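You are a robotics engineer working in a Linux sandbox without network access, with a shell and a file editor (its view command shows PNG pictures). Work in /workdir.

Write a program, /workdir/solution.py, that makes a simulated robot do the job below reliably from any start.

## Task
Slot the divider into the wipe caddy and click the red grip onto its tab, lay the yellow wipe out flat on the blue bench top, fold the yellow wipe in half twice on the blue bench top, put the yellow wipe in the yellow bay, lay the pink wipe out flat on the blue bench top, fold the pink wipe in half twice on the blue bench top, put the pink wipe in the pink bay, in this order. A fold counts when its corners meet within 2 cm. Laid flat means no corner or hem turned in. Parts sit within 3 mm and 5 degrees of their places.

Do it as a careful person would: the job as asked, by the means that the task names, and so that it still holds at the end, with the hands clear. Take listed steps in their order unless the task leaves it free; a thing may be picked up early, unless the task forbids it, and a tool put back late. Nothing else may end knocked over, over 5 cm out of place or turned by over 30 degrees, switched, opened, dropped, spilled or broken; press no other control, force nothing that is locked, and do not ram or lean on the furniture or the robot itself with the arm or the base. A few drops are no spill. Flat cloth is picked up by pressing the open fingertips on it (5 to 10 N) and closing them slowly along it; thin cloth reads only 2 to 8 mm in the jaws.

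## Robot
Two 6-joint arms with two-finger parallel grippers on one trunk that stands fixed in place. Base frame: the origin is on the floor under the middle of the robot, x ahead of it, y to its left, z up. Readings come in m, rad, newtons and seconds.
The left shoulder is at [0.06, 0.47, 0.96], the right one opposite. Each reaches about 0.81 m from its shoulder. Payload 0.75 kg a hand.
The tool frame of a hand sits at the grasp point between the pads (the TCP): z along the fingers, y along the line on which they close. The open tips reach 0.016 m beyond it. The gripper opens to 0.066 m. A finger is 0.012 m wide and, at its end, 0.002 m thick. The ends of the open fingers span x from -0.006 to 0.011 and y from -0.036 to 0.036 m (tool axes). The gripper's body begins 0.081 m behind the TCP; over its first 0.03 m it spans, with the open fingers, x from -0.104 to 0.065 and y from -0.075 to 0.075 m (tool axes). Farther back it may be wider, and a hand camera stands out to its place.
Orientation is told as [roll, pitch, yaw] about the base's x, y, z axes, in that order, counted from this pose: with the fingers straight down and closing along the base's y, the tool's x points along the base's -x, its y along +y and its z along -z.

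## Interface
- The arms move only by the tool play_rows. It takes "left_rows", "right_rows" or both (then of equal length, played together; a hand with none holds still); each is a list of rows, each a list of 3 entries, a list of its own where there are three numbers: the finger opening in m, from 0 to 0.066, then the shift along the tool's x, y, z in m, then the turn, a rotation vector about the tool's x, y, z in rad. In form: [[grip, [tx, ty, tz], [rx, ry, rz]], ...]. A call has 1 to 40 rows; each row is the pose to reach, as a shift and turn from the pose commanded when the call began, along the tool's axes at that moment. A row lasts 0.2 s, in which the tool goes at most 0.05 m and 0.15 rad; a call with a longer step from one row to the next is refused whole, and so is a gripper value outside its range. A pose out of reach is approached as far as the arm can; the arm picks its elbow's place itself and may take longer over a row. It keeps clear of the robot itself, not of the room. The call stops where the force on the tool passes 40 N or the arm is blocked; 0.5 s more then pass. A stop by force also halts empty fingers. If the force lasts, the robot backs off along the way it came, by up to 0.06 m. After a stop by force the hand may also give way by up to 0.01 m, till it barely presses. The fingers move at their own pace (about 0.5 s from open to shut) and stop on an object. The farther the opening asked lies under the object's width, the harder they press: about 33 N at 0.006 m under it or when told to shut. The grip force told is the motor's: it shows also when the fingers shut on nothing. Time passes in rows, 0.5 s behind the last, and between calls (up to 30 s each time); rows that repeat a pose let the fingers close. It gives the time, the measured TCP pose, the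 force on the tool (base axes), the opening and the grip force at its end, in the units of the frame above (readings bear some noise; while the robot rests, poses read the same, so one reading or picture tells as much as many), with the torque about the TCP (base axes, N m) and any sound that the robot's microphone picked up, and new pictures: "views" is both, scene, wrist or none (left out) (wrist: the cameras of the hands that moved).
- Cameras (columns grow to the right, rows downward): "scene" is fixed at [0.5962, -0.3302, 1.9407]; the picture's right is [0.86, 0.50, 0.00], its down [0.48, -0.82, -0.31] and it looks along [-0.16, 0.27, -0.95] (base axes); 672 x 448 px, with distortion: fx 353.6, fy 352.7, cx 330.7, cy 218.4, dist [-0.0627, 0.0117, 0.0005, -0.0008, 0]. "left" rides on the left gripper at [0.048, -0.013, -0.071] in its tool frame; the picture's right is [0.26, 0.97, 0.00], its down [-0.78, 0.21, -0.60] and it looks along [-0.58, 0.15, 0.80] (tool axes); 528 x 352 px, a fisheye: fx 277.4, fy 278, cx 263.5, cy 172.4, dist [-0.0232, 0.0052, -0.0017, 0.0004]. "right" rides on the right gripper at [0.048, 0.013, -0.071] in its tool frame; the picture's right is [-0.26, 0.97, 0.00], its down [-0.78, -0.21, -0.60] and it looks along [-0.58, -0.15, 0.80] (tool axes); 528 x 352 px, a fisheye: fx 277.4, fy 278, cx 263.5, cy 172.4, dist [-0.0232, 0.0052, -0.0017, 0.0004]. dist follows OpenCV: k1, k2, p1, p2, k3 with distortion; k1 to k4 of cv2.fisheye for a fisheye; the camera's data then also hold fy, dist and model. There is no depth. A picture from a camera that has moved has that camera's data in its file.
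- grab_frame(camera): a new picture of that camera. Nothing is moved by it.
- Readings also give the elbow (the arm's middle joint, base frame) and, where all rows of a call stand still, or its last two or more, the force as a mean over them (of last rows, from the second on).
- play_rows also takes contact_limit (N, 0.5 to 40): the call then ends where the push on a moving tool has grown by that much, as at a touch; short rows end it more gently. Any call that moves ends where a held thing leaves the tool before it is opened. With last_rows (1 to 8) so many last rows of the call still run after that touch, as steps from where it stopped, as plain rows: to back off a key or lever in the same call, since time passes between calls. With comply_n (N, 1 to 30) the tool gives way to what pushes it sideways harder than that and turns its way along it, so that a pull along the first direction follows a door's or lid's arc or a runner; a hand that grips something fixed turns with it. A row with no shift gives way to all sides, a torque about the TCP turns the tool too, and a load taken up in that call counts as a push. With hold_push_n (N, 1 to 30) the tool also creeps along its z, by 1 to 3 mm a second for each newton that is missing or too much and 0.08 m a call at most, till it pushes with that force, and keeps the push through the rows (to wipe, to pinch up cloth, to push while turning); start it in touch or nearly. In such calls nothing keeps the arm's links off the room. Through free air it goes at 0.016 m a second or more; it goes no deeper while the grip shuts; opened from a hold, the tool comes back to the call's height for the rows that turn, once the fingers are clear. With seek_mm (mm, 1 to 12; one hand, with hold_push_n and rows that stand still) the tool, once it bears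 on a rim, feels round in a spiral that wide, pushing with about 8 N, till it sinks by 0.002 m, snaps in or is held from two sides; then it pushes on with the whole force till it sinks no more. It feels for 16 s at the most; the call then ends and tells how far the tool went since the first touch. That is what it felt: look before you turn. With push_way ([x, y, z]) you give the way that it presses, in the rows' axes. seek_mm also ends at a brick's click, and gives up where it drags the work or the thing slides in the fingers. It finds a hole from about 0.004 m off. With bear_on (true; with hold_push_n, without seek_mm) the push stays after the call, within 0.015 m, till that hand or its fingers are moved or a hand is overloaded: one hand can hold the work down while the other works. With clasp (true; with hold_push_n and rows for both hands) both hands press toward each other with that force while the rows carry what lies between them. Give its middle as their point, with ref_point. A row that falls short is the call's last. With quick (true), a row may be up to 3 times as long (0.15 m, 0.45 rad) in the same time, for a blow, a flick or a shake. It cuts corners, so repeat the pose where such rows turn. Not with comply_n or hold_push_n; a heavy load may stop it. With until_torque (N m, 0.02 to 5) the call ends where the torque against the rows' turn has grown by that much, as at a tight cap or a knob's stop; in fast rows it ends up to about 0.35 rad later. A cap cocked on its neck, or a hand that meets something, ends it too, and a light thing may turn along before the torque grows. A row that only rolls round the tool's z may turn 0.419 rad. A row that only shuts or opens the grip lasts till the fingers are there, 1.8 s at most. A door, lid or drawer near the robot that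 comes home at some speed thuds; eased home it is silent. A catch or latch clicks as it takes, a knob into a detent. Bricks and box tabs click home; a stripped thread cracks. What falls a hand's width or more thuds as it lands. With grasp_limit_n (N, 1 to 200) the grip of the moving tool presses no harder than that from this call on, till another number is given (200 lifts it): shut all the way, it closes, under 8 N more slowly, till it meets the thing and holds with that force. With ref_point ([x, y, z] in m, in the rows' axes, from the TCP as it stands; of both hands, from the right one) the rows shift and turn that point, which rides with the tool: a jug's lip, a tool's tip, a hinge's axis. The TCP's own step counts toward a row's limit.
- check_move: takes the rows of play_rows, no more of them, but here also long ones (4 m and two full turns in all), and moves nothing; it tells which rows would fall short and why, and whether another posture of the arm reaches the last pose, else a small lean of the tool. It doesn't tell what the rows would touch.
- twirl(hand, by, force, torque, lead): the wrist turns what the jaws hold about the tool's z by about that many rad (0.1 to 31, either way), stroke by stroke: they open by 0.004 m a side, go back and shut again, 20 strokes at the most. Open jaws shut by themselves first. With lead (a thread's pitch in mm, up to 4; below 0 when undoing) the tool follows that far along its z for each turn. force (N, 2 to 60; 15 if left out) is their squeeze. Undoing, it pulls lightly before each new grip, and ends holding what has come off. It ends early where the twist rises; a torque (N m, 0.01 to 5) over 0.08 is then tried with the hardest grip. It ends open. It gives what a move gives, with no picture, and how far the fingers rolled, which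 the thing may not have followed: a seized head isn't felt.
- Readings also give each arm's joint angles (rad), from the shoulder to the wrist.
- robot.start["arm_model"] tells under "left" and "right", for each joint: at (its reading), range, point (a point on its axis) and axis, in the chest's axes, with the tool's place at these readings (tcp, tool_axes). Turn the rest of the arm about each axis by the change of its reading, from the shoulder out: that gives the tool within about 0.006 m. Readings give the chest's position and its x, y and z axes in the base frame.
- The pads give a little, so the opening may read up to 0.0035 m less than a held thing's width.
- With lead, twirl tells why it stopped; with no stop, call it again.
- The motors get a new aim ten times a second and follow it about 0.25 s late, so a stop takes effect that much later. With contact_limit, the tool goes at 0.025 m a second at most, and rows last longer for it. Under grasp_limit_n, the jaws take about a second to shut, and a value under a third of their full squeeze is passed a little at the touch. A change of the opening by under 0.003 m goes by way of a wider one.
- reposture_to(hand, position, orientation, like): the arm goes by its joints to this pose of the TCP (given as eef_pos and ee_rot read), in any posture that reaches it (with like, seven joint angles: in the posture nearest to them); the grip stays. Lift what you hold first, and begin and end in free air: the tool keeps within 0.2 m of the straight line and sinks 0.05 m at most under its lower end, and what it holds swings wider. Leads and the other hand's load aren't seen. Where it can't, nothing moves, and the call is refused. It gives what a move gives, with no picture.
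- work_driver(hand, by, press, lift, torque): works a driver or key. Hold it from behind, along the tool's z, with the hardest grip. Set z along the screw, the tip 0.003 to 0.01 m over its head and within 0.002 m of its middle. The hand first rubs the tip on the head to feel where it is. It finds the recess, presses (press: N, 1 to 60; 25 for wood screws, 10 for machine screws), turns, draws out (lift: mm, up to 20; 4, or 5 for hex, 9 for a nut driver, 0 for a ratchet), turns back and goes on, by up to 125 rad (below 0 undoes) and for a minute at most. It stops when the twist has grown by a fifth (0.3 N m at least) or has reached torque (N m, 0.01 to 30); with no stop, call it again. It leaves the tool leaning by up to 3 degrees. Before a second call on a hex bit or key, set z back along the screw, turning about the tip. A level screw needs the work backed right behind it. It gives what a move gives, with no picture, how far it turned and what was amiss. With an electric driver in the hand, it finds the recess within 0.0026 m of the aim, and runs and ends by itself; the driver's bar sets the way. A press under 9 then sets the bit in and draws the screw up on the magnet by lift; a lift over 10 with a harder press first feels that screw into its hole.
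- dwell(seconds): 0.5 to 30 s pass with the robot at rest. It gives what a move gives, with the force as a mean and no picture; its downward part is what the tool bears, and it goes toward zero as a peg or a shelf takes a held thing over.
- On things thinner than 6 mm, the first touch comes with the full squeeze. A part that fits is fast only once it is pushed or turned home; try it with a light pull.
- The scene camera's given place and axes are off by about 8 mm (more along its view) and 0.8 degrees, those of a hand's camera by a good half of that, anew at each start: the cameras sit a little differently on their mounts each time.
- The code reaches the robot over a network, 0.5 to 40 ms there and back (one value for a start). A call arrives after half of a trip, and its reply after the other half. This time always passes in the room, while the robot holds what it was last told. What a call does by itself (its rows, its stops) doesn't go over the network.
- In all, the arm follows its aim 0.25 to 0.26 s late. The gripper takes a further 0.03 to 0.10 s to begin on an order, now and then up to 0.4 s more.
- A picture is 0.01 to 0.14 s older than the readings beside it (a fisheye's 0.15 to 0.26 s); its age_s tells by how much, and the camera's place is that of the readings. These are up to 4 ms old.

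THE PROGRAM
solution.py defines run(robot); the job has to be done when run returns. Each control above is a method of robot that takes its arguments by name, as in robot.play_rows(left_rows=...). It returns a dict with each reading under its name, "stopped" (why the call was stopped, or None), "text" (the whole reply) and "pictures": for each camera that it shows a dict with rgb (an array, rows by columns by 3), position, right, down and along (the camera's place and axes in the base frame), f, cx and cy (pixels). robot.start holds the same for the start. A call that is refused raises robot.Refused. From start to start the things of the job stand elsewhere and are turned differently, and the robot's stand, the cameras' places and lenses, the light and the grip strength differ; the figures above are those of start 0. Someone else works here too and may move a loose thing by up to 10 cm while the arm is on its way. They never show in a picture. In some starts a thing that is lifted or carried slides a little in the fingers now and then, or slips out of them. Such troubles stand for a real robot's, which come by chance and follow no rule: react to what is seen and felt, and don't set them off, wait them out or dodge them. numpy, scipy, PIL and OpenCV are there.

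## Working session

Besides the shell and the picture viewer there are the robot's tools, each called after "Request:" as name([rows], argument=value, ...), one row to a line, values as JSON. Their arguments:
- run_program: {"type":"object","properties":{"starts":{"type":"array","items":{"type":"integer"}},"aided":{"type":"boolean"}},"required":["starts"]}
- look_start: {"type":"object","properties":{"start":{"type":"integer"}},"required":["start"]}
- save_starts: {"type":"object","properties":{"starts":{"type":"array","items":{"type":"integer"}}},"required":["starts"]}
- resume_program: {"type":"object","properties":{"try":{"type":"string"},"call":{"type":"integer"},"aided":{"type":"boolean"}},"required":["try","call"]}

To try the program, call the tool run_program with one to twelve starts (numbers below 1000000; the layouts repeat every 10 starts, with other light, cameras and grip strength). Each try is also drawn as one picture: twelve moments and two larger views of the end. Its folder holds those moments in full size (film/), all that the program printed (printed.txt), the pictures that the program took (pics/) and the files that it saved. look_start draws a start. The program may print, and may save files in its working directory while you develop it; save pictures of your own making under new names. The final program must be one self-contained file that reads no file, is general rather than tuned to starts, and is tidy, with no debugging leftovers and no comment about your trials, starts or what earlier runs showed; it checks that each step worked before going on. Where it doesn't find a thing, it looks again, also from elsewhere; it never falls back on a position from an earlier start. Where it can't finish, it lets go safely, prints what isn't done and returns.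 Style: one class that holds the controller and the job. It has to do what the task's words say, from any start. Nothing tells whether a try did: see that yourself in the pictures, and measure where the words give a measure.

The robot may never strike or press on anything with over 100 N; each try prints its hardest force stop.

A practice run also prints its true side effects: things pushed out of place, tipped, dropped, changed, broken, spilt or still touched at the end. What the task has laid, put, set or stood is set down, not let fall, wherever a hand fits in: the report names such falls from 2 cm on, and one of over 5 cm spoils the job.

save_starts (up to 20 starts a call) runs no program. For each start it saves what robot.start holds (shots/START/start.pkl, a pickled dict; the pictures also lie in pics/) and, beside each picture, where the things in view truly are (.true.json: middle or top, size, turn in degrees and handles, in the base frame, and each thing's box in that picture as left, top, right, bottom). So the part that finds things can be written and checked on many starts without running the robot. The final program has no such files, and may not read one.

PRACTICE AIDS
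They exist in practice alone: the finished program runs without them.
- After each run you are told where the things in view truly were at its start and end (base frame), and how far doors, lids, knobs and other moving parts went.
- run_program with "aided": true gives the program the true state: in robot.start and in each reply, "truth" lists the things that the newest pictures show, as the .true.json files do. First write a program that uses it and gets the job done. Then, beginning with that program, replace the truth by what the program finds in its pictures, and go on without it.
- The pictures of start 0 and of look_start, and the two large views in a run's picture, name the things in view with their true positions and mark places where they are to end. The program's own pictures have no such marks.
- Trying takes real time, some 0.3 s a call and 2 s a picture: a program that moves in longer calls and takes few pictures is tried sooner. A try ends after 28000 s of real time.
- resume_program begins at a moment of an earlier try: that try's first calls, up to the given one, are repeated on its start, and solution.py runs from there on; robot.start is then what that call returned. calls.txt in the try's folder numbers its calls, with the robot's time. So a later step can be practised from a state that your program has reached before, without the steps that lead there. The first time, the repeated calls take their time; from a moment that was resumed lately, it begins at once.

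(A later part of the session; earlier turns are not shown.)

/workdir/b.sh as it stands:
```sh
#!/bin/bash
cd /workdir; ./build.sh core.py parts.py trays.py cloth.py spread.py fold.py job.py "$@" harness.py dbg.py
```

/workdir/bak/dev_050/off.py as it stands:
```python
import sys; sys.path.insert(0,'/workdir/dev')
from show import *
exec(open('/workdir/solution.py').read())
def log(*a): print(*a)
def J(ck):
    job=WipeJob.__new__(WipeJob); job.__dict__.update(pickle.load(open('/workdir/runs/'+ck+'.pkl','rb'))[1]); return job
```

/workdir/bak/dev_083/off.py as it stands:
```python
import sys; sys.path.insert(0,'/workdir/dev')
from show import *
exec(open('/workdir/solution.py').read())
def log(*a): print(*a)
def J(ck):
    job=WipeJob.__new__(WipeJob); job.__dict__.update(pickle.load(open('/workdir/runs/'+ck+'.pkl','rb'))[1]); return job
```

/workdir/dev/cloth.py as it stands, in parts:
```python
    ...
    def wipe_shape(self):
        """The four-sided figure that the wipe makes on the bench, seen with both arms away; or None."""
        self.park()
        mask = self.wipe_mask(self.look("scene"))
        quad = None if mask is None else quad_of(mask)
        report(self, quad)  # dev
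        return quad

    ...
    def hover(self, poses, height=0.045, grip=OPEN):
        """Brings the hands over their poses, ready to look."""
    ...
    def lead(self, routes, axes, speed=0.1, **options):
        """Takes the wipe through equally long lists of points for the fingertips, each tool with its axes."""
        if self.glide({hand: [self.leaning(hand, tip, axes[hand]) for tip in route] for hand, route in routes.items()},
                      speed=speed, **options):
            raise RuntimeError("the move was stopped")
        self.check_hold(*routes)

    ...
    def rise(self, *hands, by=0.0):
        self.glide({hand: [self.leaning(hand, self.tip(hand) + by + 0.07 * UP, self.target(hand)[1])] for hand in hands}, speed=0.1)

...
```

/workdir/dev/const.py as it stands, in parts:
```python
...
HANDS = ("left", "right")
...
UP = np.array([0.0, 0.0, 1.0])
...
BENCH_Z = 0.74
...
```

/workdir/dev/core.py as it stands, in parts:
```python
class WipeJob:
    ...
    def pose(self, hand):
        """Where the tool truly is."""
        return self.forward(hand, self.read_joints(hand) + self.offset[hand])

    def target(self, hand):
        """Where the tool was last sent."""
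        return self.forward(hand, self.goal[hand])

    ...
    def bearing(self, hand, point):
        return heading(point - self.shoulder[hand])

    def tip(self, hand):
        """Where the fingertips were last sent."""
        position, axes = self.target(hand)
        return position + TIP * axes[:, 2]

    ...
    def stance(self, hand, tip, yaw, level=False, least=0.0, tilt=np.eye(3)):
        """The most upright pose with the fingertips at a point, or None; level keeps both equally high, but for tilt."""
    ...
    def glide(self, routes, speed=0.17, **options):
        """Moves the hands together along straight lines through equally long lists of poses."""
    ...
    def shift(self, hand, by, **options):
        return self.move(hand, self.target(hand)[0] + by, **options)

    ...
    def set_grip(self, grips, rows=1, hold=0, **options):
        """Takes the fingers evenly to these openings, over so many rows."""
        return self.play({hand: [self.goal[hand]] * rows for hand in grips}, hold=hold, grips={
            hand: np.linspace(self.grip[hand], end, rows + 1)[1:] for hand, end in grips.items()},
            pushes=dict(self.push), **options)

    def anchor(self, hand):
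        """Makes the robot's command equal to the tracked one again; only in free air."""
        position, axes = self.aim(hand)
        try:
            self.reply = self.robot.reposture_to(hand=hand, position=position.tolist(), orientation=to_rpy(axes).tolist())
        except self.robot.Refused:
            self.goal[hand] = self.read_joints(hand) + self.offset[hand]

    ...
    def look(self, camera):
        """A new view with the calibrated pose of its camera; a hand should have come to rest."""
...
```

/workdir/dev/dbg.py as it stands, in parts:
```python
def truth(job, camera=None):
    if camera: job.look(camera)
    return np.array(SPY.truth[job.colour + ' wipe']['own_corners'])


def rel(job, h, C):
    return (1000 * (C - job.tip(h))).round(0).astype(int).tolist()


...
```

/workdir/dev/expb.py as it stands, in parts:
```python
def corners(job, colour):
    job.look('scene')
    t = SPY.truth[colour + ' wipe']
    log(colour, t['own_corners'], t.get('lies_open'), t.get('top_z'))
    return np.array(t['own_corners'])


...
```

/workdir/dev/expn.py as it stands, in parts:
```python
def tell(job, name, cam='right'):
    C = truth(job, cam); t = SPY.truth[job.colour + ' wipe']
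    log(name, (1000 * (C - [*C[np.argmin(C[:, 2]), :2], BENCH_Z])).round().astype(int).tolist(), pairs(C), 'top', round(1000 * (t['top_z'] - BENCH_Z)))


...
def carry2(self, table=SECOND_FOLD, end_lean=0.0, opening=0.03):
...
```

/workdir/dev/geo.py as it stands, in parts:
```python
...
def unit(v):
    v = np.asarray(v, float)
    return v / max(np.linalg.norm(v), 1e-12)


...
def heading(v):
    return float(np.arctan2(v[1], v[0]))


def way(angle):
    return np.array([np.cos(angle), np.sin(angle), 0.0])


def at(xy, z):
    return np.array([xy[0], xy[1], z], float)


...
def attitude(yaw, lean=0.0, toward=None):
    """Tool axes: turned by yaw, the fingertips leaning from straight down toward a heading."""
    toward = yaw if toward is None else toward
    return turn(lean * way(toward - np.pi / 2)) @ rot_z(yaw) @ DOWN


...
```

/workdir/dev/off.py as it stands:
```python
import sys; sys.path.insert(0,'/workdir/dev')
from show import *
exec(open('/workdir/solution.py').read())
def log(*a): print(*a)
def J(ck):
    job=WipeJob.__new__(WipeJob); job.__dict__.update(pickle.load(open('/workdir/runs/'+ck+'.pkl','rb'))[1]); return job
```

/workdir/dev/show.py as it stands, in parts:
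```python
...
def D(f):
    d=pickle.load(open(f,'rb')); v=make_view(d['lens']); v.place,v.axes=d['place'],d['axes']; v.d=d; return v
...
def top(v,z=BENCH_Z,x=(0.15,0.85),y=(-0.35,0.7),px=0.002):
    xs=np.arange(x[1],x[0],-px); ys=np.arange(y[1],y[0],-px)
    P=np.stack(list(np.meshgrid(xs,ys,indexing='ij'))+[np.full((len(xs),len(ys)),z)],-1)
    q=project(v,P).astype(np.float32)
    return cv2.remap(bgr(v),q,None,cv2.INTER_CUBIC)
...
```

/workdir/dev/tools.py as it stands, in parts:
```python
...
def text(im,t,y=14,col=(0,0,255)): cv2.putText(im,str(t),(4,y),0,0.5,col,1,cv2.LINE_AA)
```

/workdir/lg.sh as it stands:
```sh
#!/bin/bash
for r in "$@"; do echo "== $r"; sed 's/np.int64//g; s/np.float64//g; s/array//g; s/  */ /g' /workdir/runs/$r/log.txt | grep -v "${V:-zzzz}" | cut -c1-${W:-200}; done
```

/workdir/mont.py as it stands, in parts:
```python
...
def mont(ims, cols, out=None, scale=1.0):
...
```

View /workdir/v/m.png

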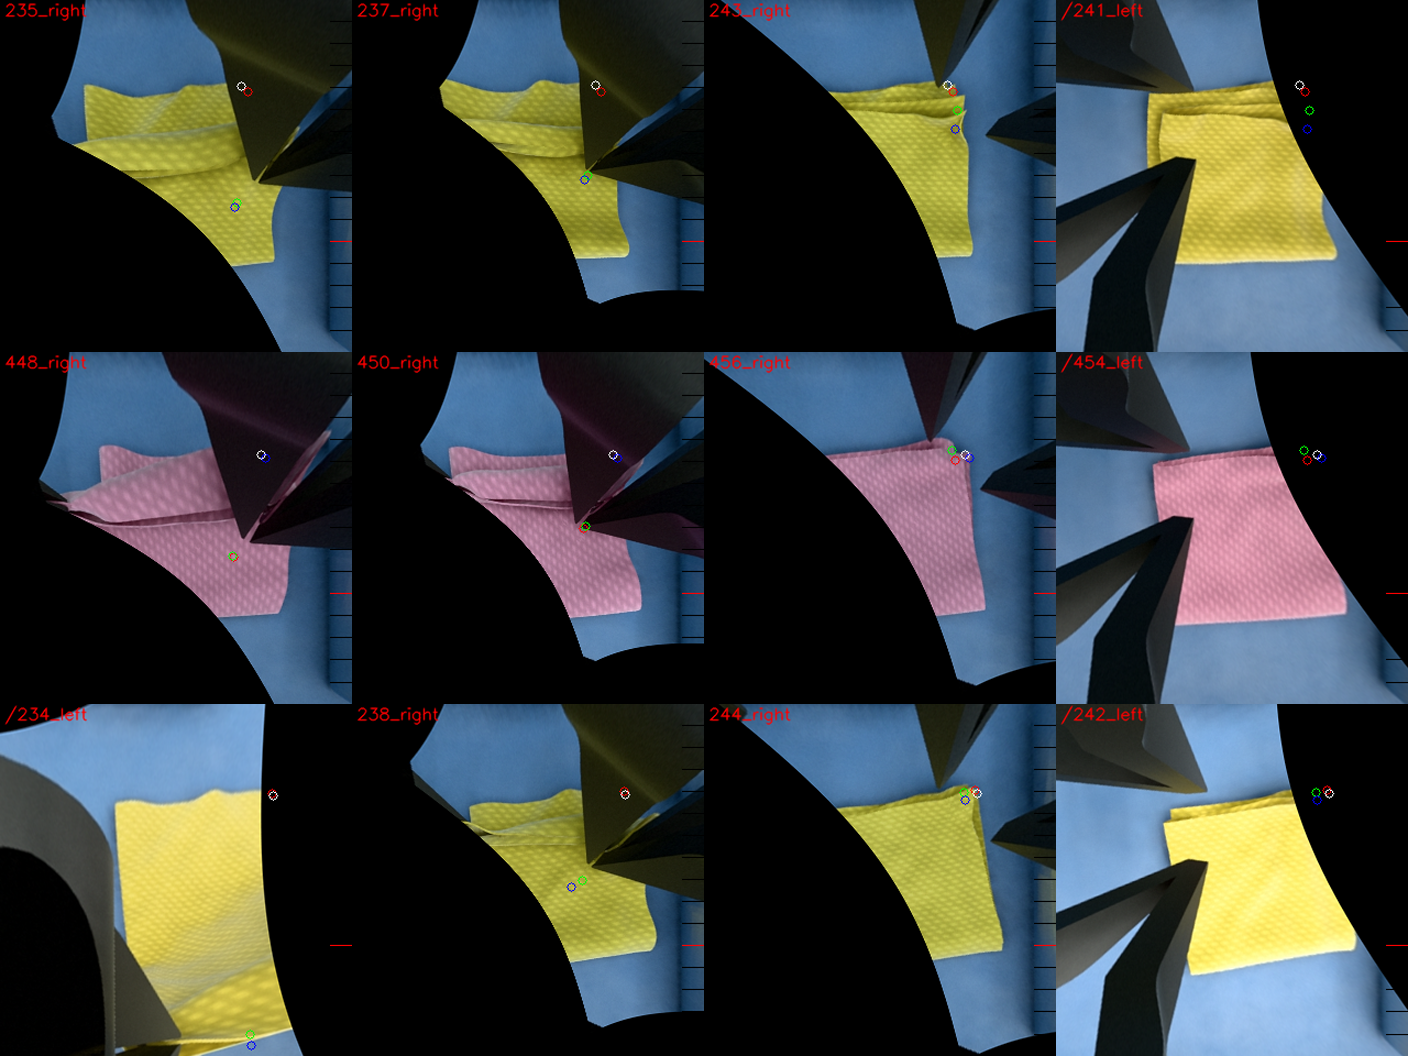

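```bash
cd /workdir; cat >> dev/expn.py <<'EOF'


def rest2(self, ahead, marks, yaw_end, opening=0.03, by=0.02):
    """marks: (right ahead, left ahead, inward, z) relative to the present tips"""
    tips = {h: at(self.tip(h), BENCH_Z) for h in HANDS}
    across = np.cross(UP, ahead)
    left = self.target('left')[1]
    for r, l, side, z in marks:
        self.lead({h: [tips[h] + (l if h == 'left' else r) * ahead + side * across + z * UP] for h in HANDS}, {'left': left, 'right': attitude(yaw_end)}, speed=0.06, hold=2)
        log('at', rel(self, 'right', truth(self, 'right')))
    self.set_grip(dict.fromkeys(HANDS, opening), rows=3, hold=2)
    self.rise(*HANDS, by=by * ahead)
    for hand in HANDS: self.anchor(hand); self.look(hand)
    tell(self, 'folded')
EOF
cat > cmd.txt <<'EOF'
ahead = unit([142, 12, 0])
rest2(job, ahead, ((0.028, 0.04, 0, 0.022), (0.058, 0.07, 0, 0.02)), heading(ahead) - np.pi / 4)
q = job.wipe_shape()
EOF
echo "/workdir/runs/086_start2/ck_213.pkl 235" > resume.txt
cat > dev/maps.py <<'EOF'
exec(open('/workdir/dev/off.py').read())
# maps.py cols colour first-last runs
cols,col=int(sys.argv[1]),sys.argv[2]; a,b=map(int,(sys.argv[3].split('-')+['99999'])[:2]); ims=[]
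for run in sys.argv[4:]:
  num=lambda f:int(f.split('/')[-1].split('_')[0])
  for f in sorted(glob.glob('/workdir/runs/%s/dbg/*.pkl'%run),key=num):
    if not a<=num(f)<=b: continue
    v=D(f); w=v.d['caddy'][1]+0.1
    im=top(v,z=0.744,x=(0.30,0.62),y=(w-0.02,w+0.3),px=0.001)
    for k,p in enumerate(v.d['truth'][col+' wipe']['own_corners']): cv2.circle(im,(int((w+0.3-p[1])*1000),int((0.62-p[0])*1000)),4,[(0,0,255),(0,255,0),(255,0,0),(255,255,255)][k],1)
    text(im,run[:3]+':'+f.split('/')[-1][:-4]); ims.append(im)
mont(ims,cols,'/workdir/v/m.png',float(os.environ.get('S',1.0)))
EOF
./b.sh expn.py
```

```text
(no output)
```

Request:
resume_program(try="086_start2", call=235, aided=true)

```text
start 2: the program ran to its end; ended at 439 s after 15 calls; force stops 0; side effects: wp pink tub was pushed out of place; picture: runs/098_start2/film.png
truly, at the start (base frame, m): divider middle [0.445, -0.375, 0.779], turned -23.0 degrees; red grip middle [0.424, -0.472, 0.751], turned 1.0 degrees; yellow wipe middle [0.394, 0.458, 0.766], its own corners [[0.377, 0.579, 0.747], [0.38, 0.465, 0.745], [0.498, 0.38, 0.771], [0.34, 0.498, 0.751]], 19% lying open; blue bench top top [0.56, 0.1, 0.74], turned -90.0 degrees; yellow bay top [0.405, -0.2, 0.744], turned -90.0 degrees; pink wipe middle [0.617, 0.46, 0.758], its own corners [[0.64, 0.537, 0.741], [0.575, 0.464, 0.741], [0.584, 0.322, 0.744], [0.732, 0.508, 0.741]], 32% lying open; pink bay top [0.605, -0.2, 0.744], turned -90.0 degrees; white wash tray middle [0.399, 0.481, 0.752], turned -102.0 degrees; black wash tray middle [0.465, 0.099, 0.752], turned -10.0 degrees; wipe caddy middle [0.505, -0.2, 0.76], turned -90.0 degrees
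truly, at the end (base frame, m): divider middle [0.506, -0.2, 0.777], turned 90.0 degrees; red grip middle [0.506, -0.2, 0.807], turned 91.0 degrees; yellow wipe middle [0.477, 0.038, 0.746], its own corners [[0.562, -0.021, 0.748], [0.538, -0.024, 0.768], [0.525, -0.025, 0.773], [0.567, -0.015, 0.741]], 27% lying open; blue bench top top [0.56, 0.1, 0.74], turned -90.0 degrees; yellow bay top [0.405, -0.2, 0.744], turned -90.0 degrees; pink wipe middle [0.617, 0.46, 0.758], its own corners [[0.64, 0.537, 0.741], [0.575, 0.464, 0.741], [0.584, 0.322, 0.744], [0.732, 0.508, 0.741]], 32% lying open; pink bay top [0.605, -0.2, 0.744], turned -90.0 degrees; white wash tray middle [0.4, 0.481, 0.752], turned -102.0 degrees; divider rest middle [0.444, -0.375, 0.752], turned -22.0 degrees
```

```bash
cd /workdir; R=$(ls runs | tail -1); V='CHECK\|trays' W=220 ./lg.sh $R; python3 dev/maps.py 3 yellow 235 $R
```

```text
== 098_start2
[0 424s 0r] resumed ['/workdir/runs/086_start2/ck_213.pkl', '235'] ((0.1179), '/workdir/runs/088_start2/ck_232.pkl')
[239 428s 15r] at [[66, -11, -13], [-10, 1, 7], [-14, 4, 7], [71, -6, -21]]
[241 430s 23r] at [[62, -9, -11], [-10, 2, 8], [-14, 5, 7], [67, -4, -19]]
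[248 434s 37r] folded [[-5, -6, 8], [-29, -9, 28], [-42, -10, 33], [0, 0, 1]] xy 43 3d 54 top 33
[249 439s 42r] TEXT ['left hand out of reach, approached as far as the arm can: row 20 (row 20: joint 4, 6 at its end (1 is at the shoulder); short by 0.009 m and 0.052 rad)']
[250 439s 42r] STATE yellow [[562, -21, 8], [538, -24, 28], [525, -25, 33], [567, -15, 1]] open 0.27 top 33 sides [10, 31, 14, 54] xy 43 3d 54
[250 439s 42r] QUAD ([[415, -45], [573, -20], [548, 121], [399, 105]], 'sides', [160, 143, 150, 151], 'gaps', [6, 6, 3, 4], 'bends', [2, 1, 1, 1])
```

View /workdir/v/m.png

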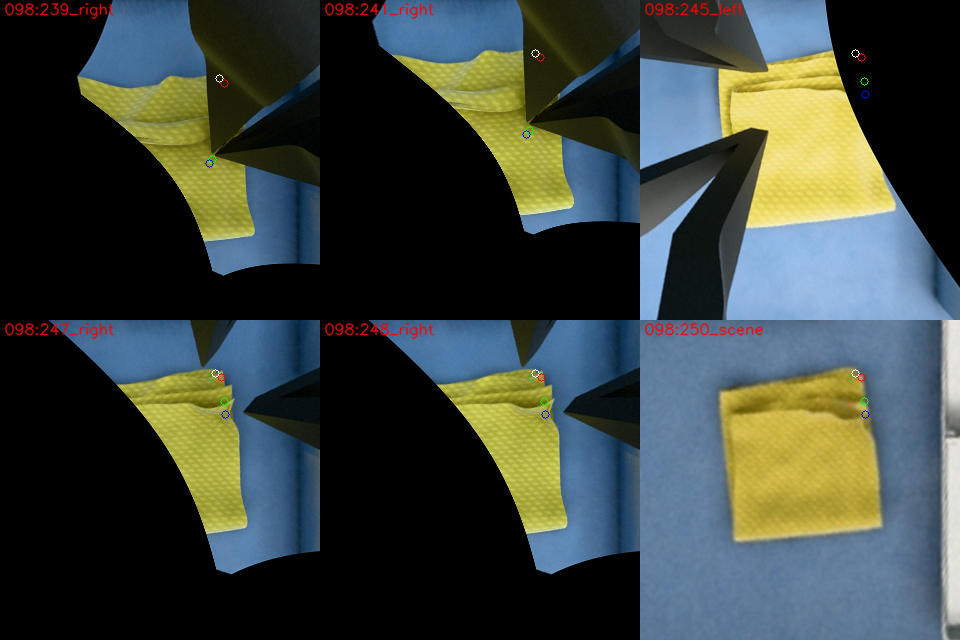

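```bash
cd /workdir; cat > cmd.txt <<'EOF'
ahead = unit([142, 12, 0])
job.look('scene'); job.look('left')
rest2(job, ahead, ((0.012, 0.005, 0, 0.065), (0.026, 0.01, 0, 0.065), (0.052, 0.045, 0, 0.022)), heading(ahead) - np.pi / 4)
q = job.wipe_shape()
EOF
./b.sh expn.py
```

```text
(no output)
```

Request:
resume_program(try="086_start2", call=235, aided=true)

```text
start 2: the program ran to its end; ended at 441 s after 19 calls; force stops 0; side effects: wp pink tub was pushed out of place; picture: runs/099_start2/film.png
truly, at the start (base frame, m): divider middle [0.445, -0.375, 0.779], turned -23.0 degrees; red grip middle [0.424, -0.472, 0.751], turned 1.0 degrees; yellow wipe middle [0.394, 0.458, 0.766], its own corners [[0.377, 0.579, 0.747], [0.38, 0.465, 0.745], [0.498, 0.38, 0.771], [0.34, 0.498, 0.751]], 19% lying open; blue bench top top [0.56, 0.1, 0.74], turned -90.0 degrees; yellow bay top [0.405, -0.2, 0.744], turned -90.0 degrees; pink wipe middle [0.617, 0.46, 0.758], its own corners [[0.64, 0.537, 0.741], [0.575, 0.464, 0.741], [0.584, 0.322, 0.744], [0.732, 0.508, 0.741]], 32% lying open; pink bay top [0.605, -0.2, 0.744], turned -90.0 degrees; white wash tray middle [0.399, 0.481, 0.752], turned -102.0 degrees; black wash tray middle [0.465, 0.099, 0.752], turned -10.0 degrees; wipe caddy middle [0.505, -0.2, 0.76], turned -90.0 degrees
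truly, at the end (base frame, m): divider middle [0.506, -0.2, 0.777], turned 90.0 degrees; red grip middle [0.506, -0.2, 0.807], turned 91.0 degrees; yellow wipe middle [0.461, 0.037, 0.745], its own corners [[0.536, -0.026, 0.748], [0.535, -0.026, 0.758], [0.518, -0.027, 0.773], [0.542, -0.02, 0.741]], 26% lying open; blue bench top top [0.56, 0.1, 0.74], turned -90.0 degrees; yellow bay top [0.405, -0.2, 0.744], turned -90.0 degrees; pink wipe middle [0.617, 0.46, 0.758], its own corners [[0.64, 0.537, 0.741], [0.575, 0.464, 0.741], [0.584, 0.322, 0.744], [0.732, 0.508, 0.741]], 32% lying open; pink bay top [0.605, -0.2, 0.744], turned -90.0 degrees; white wash tray middle [0.4, 0.481, 0.752], turned -102.0 degrees; divider rest middle [0.444, -0.375, 0.752], turned -22.0 degrees
```

```bash
cd /workdir; R=$(ls runs | tail -1); V='CHECK\|trays' W=220 ./lg.sh $R; python3 dev/maps.py 5 yellow 235 $R
```

```text
== 099_start2
[0 424s 0r] resumed ['/workdir/runs/086_start2/ck_213.pkl', '235'] ((0.11780000000000002), '/workdir/runs/088_start2/ck_232.pkl')
[241 428s 13r] at [[82, -10, -56], [-8, 0, 1], [-12, 3, 0], [87, -4, -64]]
[243 429s 19r] at [[68, -11, -56], [-9, 2, 6], [-13, 5, 6], [73, -5, -64]]
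[245 431s 28r] at [[42, -14, -15], [-11, 2, 5], [-15, 5, 4], [48, -7, -21]]
[252 437s 48r] folded [[-6, -6, 8], [-7, -6, 18], [-24, -7, 33], [0, 0, 1]] xy 25 3d 41 top 33
[253 441s 52r] TEXT ['left hand out of reach, approached as far as the arm can: row 20 (row 20: joint 4, 6 at its end (1 is at the shoulder); short by 0.009 m and 0.052 rad)']
[254 441s 53r] STATE yellow [[536, -26, 8], [535, -26, 18], [518, -27, 33], [542, -20, 1]] open 0.26 top 33 sides [11, 10, 23, 41] xy 25 3d 41
[254 441s 53r] QUAD ([[398, -42], [548, -24], [527, 118], [386, 106]], 'sides', [151, 143, 141, 149], 'gaps', [6, 7, 3, 3], 'bends', [2, 1, 1, 1])
```

View /workdir/v/m.png

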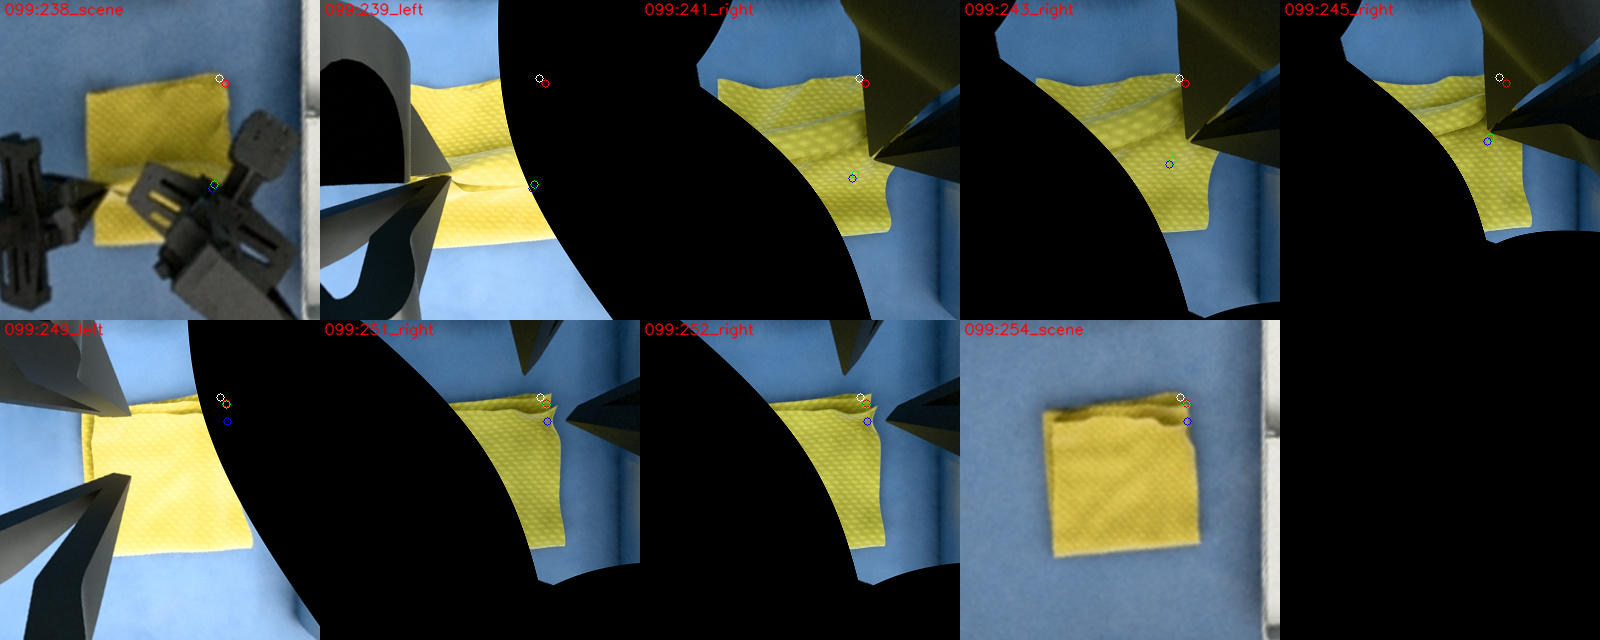

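```bash
cd /workdir; cat >> dev/expn.py <<'EOF'


def arcpat(self, point, out, run=((0.042, 0.05), (0.032, 0.028), (0.014, 0.005)), push=6.0, hand='right', width=0.0):
    poses = [self.stance(hand, at(point, BENCH_Z + z) - s * way(out), self.bearing(hand, point)) for s, z in run]
    self.hover({hand: poses[0]}, 0.01, width)
    self.glide({hand: poses[:-1]}, speed=0.06, hold=1)
    log('pat at', rel(self, hand, truth(self, hand)))
    self.glide({hand: poses[-1:]}, pushes={hand: push}, speed=0.04, hold=2)
    log('pat at', rel(self, hand, truth(self, hand)), (1000 * (self.pose(hand)[0] - self.target(hand)[0])).round())
    self.shift(hand, 0.06 * UP, speed=0.1, hold=2); tell(self, 'patted', hand)
EOF
cat > cmd.txt <<'EOF'
ahead = unit([142, 12, 0])
rest2(job, ahead, ((0.02, 0.008, 0.004, 0.068), (0.04, 0.02, 0.008, 0.068), (0.06, 0.05, 0.008, 0.022)), heading(ahead) - np.pi / 4)
q = job.wipe_shape()
a, b = q.corners[0], q.corners[3]
arcpat(job, q.corners[1] + 0.01 * unit(b - a), heading(b - a) - np.pi / 2)
q = job.wipe_shape()
EOF
./b.sh expn.py
```

```text
(no output)
```

Request:
resume_program(try="086_start2", call=235, aided=true)

```text
start 2: the program ran to its end; ended at 466 s after 28 calls; force stops 0; side effects: wp pink tub was pushed out of place; picture: runs/100_start2/film.png
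truly, at the start (base frame, m): divider middle [0.445, -0.375, 0.779], turned -23.0 degrees; red grip middle [0.424, -0.472, 0.751], turned 1.0 degrees; yellow wipe middle [0.394, 0.458, 0.766], its own corners [[0.377, 0.579, 0.747], [0.38, 0.465, 0.745], [0.498, 0.38, 0.771], [0.34, 0.498, 0.751]], 19% lying open; blue bench top top [0.56, 0.1, 0.74], turned -90.0 degrees; yellow bay top [0.405, -0.2, 0.744], turned -90.0 degrees; pink wipe middle [0.617, 0.46, 0.758], its own corners [[0.64, 0.537, 0.741], [0.575, 0.464, 0.741], [0.584, 0.322, 0.744], [0.732, 0.508, 0.741]], 32% lying open; pink bay top [0.605, -0.2, 0.744], turned -90.0 degrees; white wash tray middle [0.399, 0.481, 0.752], turned -102.0 degrees; black wash tray middle [0.465, 0.099, 0.752], turned -10.0 degrees; wipe caddy middle [0.505, -0.2, 0.76], turned -90.0 degrees
truly, at the end (base frame, m): divider middle [0.506, -0.2, 0.777], turned 90.0 degrees; red grip middle [0.506, -0.2, 0.807], turned 91.0 degrees; yellow wipe middle [0.471, 0.041, 0.745], its own corners [[0.551, -0.014, 0.746], [0.554, -0.007, 0.757], [0.545, -0.017, 0.757], [0.556, -0.007, 0.741]], 26% lying open; blue bench top top [0.56, 0.1, 0.74], turned -90.0 degrees; yellow bay top [0.405, -0.2, 0.744], turned -90.0 degrees; pink wipe middle [0.617, 0.46, 0.758], its own corners [[0.64, 0.537, 0.741], [0.575, 0.464, 0.741], [0.584, 0.322, 0.744], [0.732, 0.508, 0.741]], 32% lying open; pink bay top [0.605, -0.2, 0.744], turned -90.0 degrees; white wash tray middle [0.4, 0.481, 0.752], turned -102.0 degrees; divider rest middle [0.444, -0.375, 0.752], turned -22.0 degrees
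```

```bash
cd /workdir; R=$(ls runs | tail -1); V='CHECK\|trays' W=220 ./lg.sh $R; python3 dev/maps.py 5 yellow 235 $R
```

```text
== 100_start2
[0 424s 0r] resumed ['/workdir/runs/086_start2/ck_213.pkl', '235'] ((0.11780000000000002), '/workdir/runs/088_start2/ck_232.pkl')
[239 427s 13r] at [[74, -15, -59], [-11, 0, 0], [-15, 3, -1], [79, -9, -67]]
[241 429s 20r] at [[54, -20, -59], [-13, 0, -1], [-17, 4, -2], [59, -14, -67]]
[243 431s 31r] at [[34, -23, -15], [-13, 1, 4], [-17, 4, 4], [40, -16, -21]]
[250 437s 59r] folded [[-6, -6, 8], [-2, 1, 18], [-17, -3, 28], [0, 0, 1]] xy 17 3d 32 top 28
[251 441s 66r] TEXT ['left hand out of reach, approached as far as the arm can: row 20 (row 20: joint 4, 6 at its end (1 is at the shoulder); short by 0.009 m and 0.052 rad)']
[252 441s 67r] STATE yellow [[536, -26, 8], [540, -19, 18], [525, -23, 28], [542, -20, 1]] open 0.26 top 28 sides [11, 13, 18, 32] xy 17 3d 32
[252 441s 67r] QUAD ([[402, -41], [546, -20], [533, 117], [385, 109]], 'sides', [146, 139, 148, 150], 'gaps', [6, 3, 7, 4], 'bends', [3, 3, 1, 1])
[253 446s 73r] TEXT ['right hand out of reach, approached as far as the arm can: row 20 (row 20: joint 2 at its end (1 is at the shoulder); short by 0.027 m and 0.035 rad)']
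[256 450s 81r] pat at [[23, -12, -20], [27, -5, -10], [12, -9, 0], [29, -6, -27]]
[258 452s 91r] pat at [[20, -1, 0], [23, 6, 11], [13, -4, 10], [26, 7, -4]] [-5. 5. 2.]
[260 454s 98r] patted [[-5, -7, 6], [-2, 0, 17], [-11, -10, 17], [0, 0, 1]] xy 15 3d 22 top 27
[263 466s 120r] STATE yellow [[551, -14, 6], [554, -7, 17], [545, -17, 17], [556, -7, 1]] open 0.26 top 27 sides [10, 13, 13, 22] xy 15 3d 22
[263 466s 120r] QUAD ([[419, -43], [562, -15], [528, 128], [384, 100]], 'sides', [146, 147, 147, 147], 'gaps', [4, 10, 6, 3], 'bends', [3, 2, 0, 1])
```

View /workdir/v/m.png

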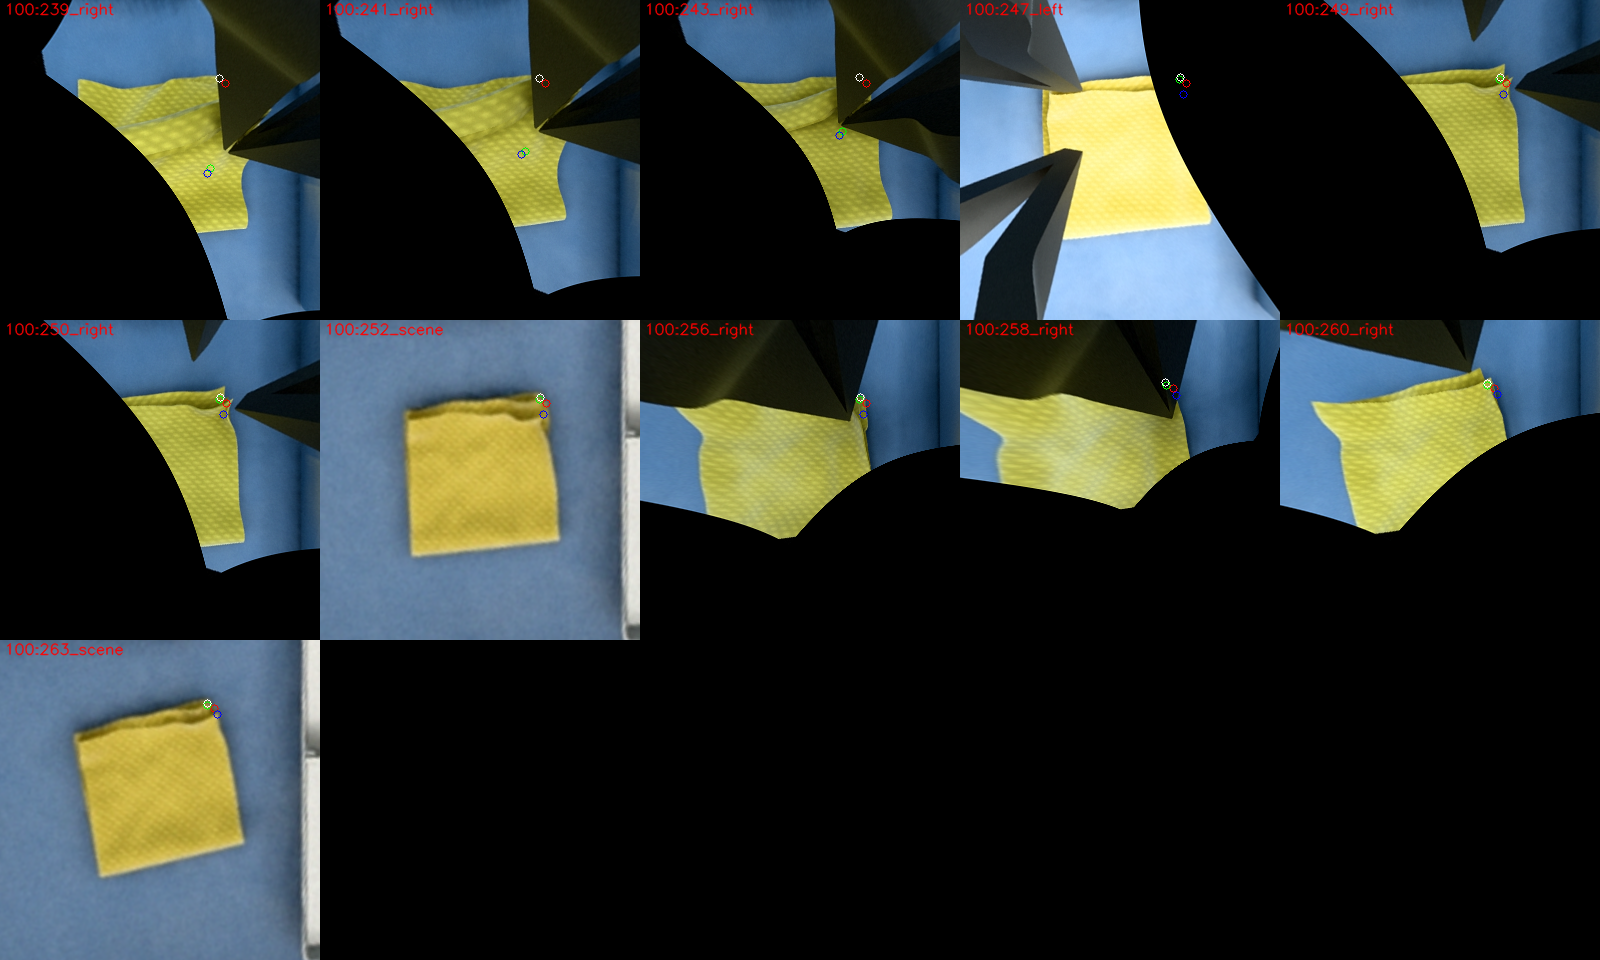

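```bash
cd /workdir; cat > cmd.txt <<'EOF'
carry2(job, ((0.215, 0.0, 0.125, 0.4), (0.145, 0.013, 0.10, 0.7), (0.098, 0.018, 0.07, 0.9), (0.06, 0.014, 0.068, 1.0), (0.04, 0.022, 0.022, 1.0)))
q = job.wipe_shape()
a, b = q.corners[0], q.corners[3]
arcpat(job, q.corners[1] + 0.008 * unit(b - a), heading(b - a) - np.pi / 2, ((0.024, 0.05), (0.02, 0.028), (0.008, 0.005)))
q = job.wipe_shape()
EOF
./b.sh expn.py
```

```text
(no output)
```

Request:
resume_program(try="088_start2", call=16, aided=true)

```text
start 2: the program ran to its end; ended at 43 s after 2 calls; force stops 0; side effects: none; picture: runs/101_start2/film.png
truly, at the start (base frame, m): divider middle [0.445, -0.375, 0.779], turned -23.0 degrees; red grip middle [0.424, -0.472, 0.751], turned 1.0 degrees; yellow wipe middle [0.394, 0.458, 0.766], its own corners [[0.377, 0.579, 0.747], [0.38, 0.465, 0.745], [0.498, 0.38, 0.771], [0.34, 0.498, 0.751]], 19% lying open; blue bench top top [0.56, 0.1, 0.74], turned -90.0 degrees; yellow bay top [0.405, -0.2, 0.744], turned -90.0 degrees; pink wipe middle [0.617, 0.46, 0.758], its own corners [[0.64, 0.537, 0.741], [0.575, 0.464, 0.741], [0.584, 0.322, 0.744], [0.732, 0.508, 0.741]], 32% lying open; pink bay top [0.605, -0.2, 0.744], turned -90.0 degrees; white wash tray middle [0.399, 0.481, 0.752], turned -102.0 degrees; black wash tray middle [0.465, 0.099, 0.752], turned -10.0 degrees; wipe caddy middle [0.505, -0.2, 0.76], turned -90.0 degrees
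truly, at the end (base frame, m): divider middle [0.445, -0.375, 0.779], turned -23.0 degrees; red grip middle [0.424, -0.472, 0.751], turned 1.0 degrees; yellow wipe middle [0.394, 0.458, 0.766], its own corners [[0.377, 0.579, 0.747], [0.38, 0.465, 0.745], [0.498, 0.38, 0.771], [0.34, 0.498, 0.751]], 19% lying open; blue bench top top [0.56, 0.1, 0.74], turned -90.0 degrees; yellow bay top [0.405, -0.2, 0.744], turned -90.0 degrees; pink wipe middle [0.617, 0.46, 0.758], its own corners [[0.64, 0.537, 0.741], [0.575, 0.464, 0.741], [0.584, 0.322, 0.744], [0.732, 0.508, 0.741]], 32% lying open; pink bay top [0.605, -0.2, 0.744], turned -90.0 degrees; black wash tray middle [0.465, 0.099, 0.752], turned -10.0 degrees; wipe caddy middle [0.505, -0.2, 0.76], turned -90.0 degrees; divider rest middle [0.445, -0.375, 0.752], turned -23.0 degrees
```

```bash
cd /workdir; R=$(ls runs | tail -1); V='CHECK\|trays' W=220 ./lg.sh $R; sed -n '225,236p' runs/088_start2/calls.txt | cut -c1-150; wc -l runs/088_start2/calls.txt
```

```text
== 101_start2
[0 41s 0r] resumed ['/workdir/runs/086_start2/ck_213.pkl', '235'] ((0.4867), '/workdir/runs/084_start1/ck_25.pkl')
[237 43s 3r] Traceback (most recent call last):
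 File "solution.py", line 2171, in run
 exec(open('/workdir/cmd.txt').read(), {**globals(), 'job': job, 'start': start})
 ~~~~^^^^^^^^^^^^^^^^^^^^^^^^^^^^^^^^^^^^^^^^^^^^^^^^^^^^^^^^^^^^^^^^^^^^^^^^^^^^
 File "<string>", line 1, in <module>
 File "solution.py", line 1887, in carry2
 across, left = self.keep['across'], self.keep['left']
 ^^^^^^^^^
AttributeError: 'WipeJob' object has no attribute 'keep'

225 409.4 s play_rows
226 410.5 s play_rows
227 410.6 s grab_frame
228 410.6 s grab_frame
229 412.1 s play_rows
230 413.1 s play_rows
231 415.5 s play_rows
232 416.7 s play_rows
233 419.0 s play_rows
234 419.0 s grab_frame
235 421.2 s play_rows
236 423.1 s play_rows
266 runs/088_start2/calls.txt
```

Request:
resume_program(try="088_start2", call=232, aided=true)

```text
start 2: the program ran to its end; ended at 460 s after 27 calls; force stops 0; side effects: wp pink tub was pushed out of place; picture: runs/102_start2/film.png
truly, at the start (base frame, m): divider middle [0.445, -0.375, 0.779], turned -23.0 degrees; red grip middle [0.424, -0.472, 0.751], turned 1.0 degrees; yellow wipe middle [0.394, 0.458, 0.766], its own corners [[0.377, 0.579, 0.747], [0.38, 0.465, 0.745], [0.498, 0.38, 0.771], [0.34, 0.498, 0.751]], 19% lying open; blue bench top top [0.56, 0.1, 0.74], turned -90.0 degrees; yellow bay top [0.405, -0.2, 0.744], turned -90.0 degrees; pink wipe middle [0.617, 0.46, 0.758], its own corners [[0.64, 0.537, 0.741], [0.575, 0.464, 0.741], [0.584, 0.322, 0.744], [0.732, 0.508, 0.741]], 32% lying open; pink bay top [0.605, -0.2, 0.744], turned -90.0 degrees; white wash tray middle [0.399, 0.481, 0.752], turned -102.0 degrees; black wash tray middle [0.465, 0.099, 0.752], turned -10.0 degrees; wipe caddy middle [0.505, -0.2, 0.76], turned -90.0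 degrees
truly, at the end (base frame, m): divider middle [0.506, -0.2, 0.777], turned 90.0 degrees; red grip middle [0.506, -0.2, 0.807], turned 91.0 degrees; yellow wipe middle [0.474, 0.015, 0.745], its own corners [[0.551, -0.038, 0.742], [0.569, -0.025, 0.748], [0.563, -0.031, 0.752], [0.548, -0.041, 0.741]], 27% lying open; blue bench top top [0.56, 0.1, 0.74], turned -90.0 degrees; yellow bay top [0.405, -0.2, 0.744], turned -90.0 degrees; pink wipe middle [0.617, 0.46, 0.758], its own corners [[0.64, 0.537, 0.741], [0.575, 0.464, 0.741], [0.584, 0.322, 0.744], [0.732, 0.508, 0.741]], 32% lying open; pink bay top [0.605, -0.2, 0.744], turned -90.0 degrees; white wash tray middle [0.4, 0.481, 0.752], turned -102.0 degrees; divider rest middle [0.444, -0.375, 0.752], turned -22.0 degrees
```

```bash
cd /workdir; R=$(ls runs | tail -1); V='CHECK\|trays' W=220 ./lg.sh $R; python3 dev/maps.py 5 yellow 235 $R
```

```text
== 102_start2
[0 417s 0r] resumed ['/workdir/runs/088_start2/ck_232.pkl'] ((0.00019999999999997797), '/workdir/runs/088_start2/ck_232.pkl')
[234 419s 13r] corner left -7 7 truth (0, [11, -144, 3])
[239 426s 57r] at 0.0021 [[45, -31, -19], [-11, 5, 30], [-16, 16, 10], [42, -33, -21]]
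[246 431s 85r] folded [[0, 0, 1], [19, 11, 9], [8, 11, 28], [-4, -3, 1]] xy 27 3d 33 top 28
[247 436s 96r] TEXT ['left hand out of reach, approached as far as the arm can: row 20 (row 20: joint 4, 6 at its end (1 is at the shoulder); short by 0.009 m and 0.052 rad)']
[248 436s 97r] STATE yellow [[540, -45, 1], [559, -34, 9], [548, -34, 28], [536, -48, 1]] open 0.27 top 28 sides [5, 23, 22, 33] xy 27 3d 33
[248 436s 97r] QUAD ([[411, -68], [564, -43], [533, 99], [388, 77]], 'sides', [155, 145, 147, 147], 'gaps', [4, 11, 3, 3], 'bends', [1, 2, 1, 1])
[249 441s 106r] TEXT ['right hand out of reach, approached as far as the arm can: row 20 (row 20: the arm is stretched; short by 0.025 m and 0.035 rad)']
[252 445s 116r] pat at [[-3, -7, -27], [16, 4, -19], [5, 4, 0], [-7, -10, -27]]
[254 446s 125r] pat at [[-2, -1, -4], [16, 14, 4], [10, 6, 5], [-5, -3, -5]] [-3. 3. 0.]
[256 448s 134r] patted [[3, 3, 2], [21, 16, 8], [15, 10, 12], [0, 0, 1]] xy 26 3d 27 top 20
[259 460s 156r] STATE yellow [[551, -38, 2], [569, -25, 8], [563, -31, 12], [548, -41, 1]] open 0.27 top 20 sides [4, 23, 9, 21] xy 26 3d 27
[259 460s 156r] QUAD ([[425, -72], [576, -34], [531, 106], [389, 71]], 'sides', [155, 147, 146, 147], 'gaps', [3, 11, 1, 2], 'bends', [1, 1, 1, 1])
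```

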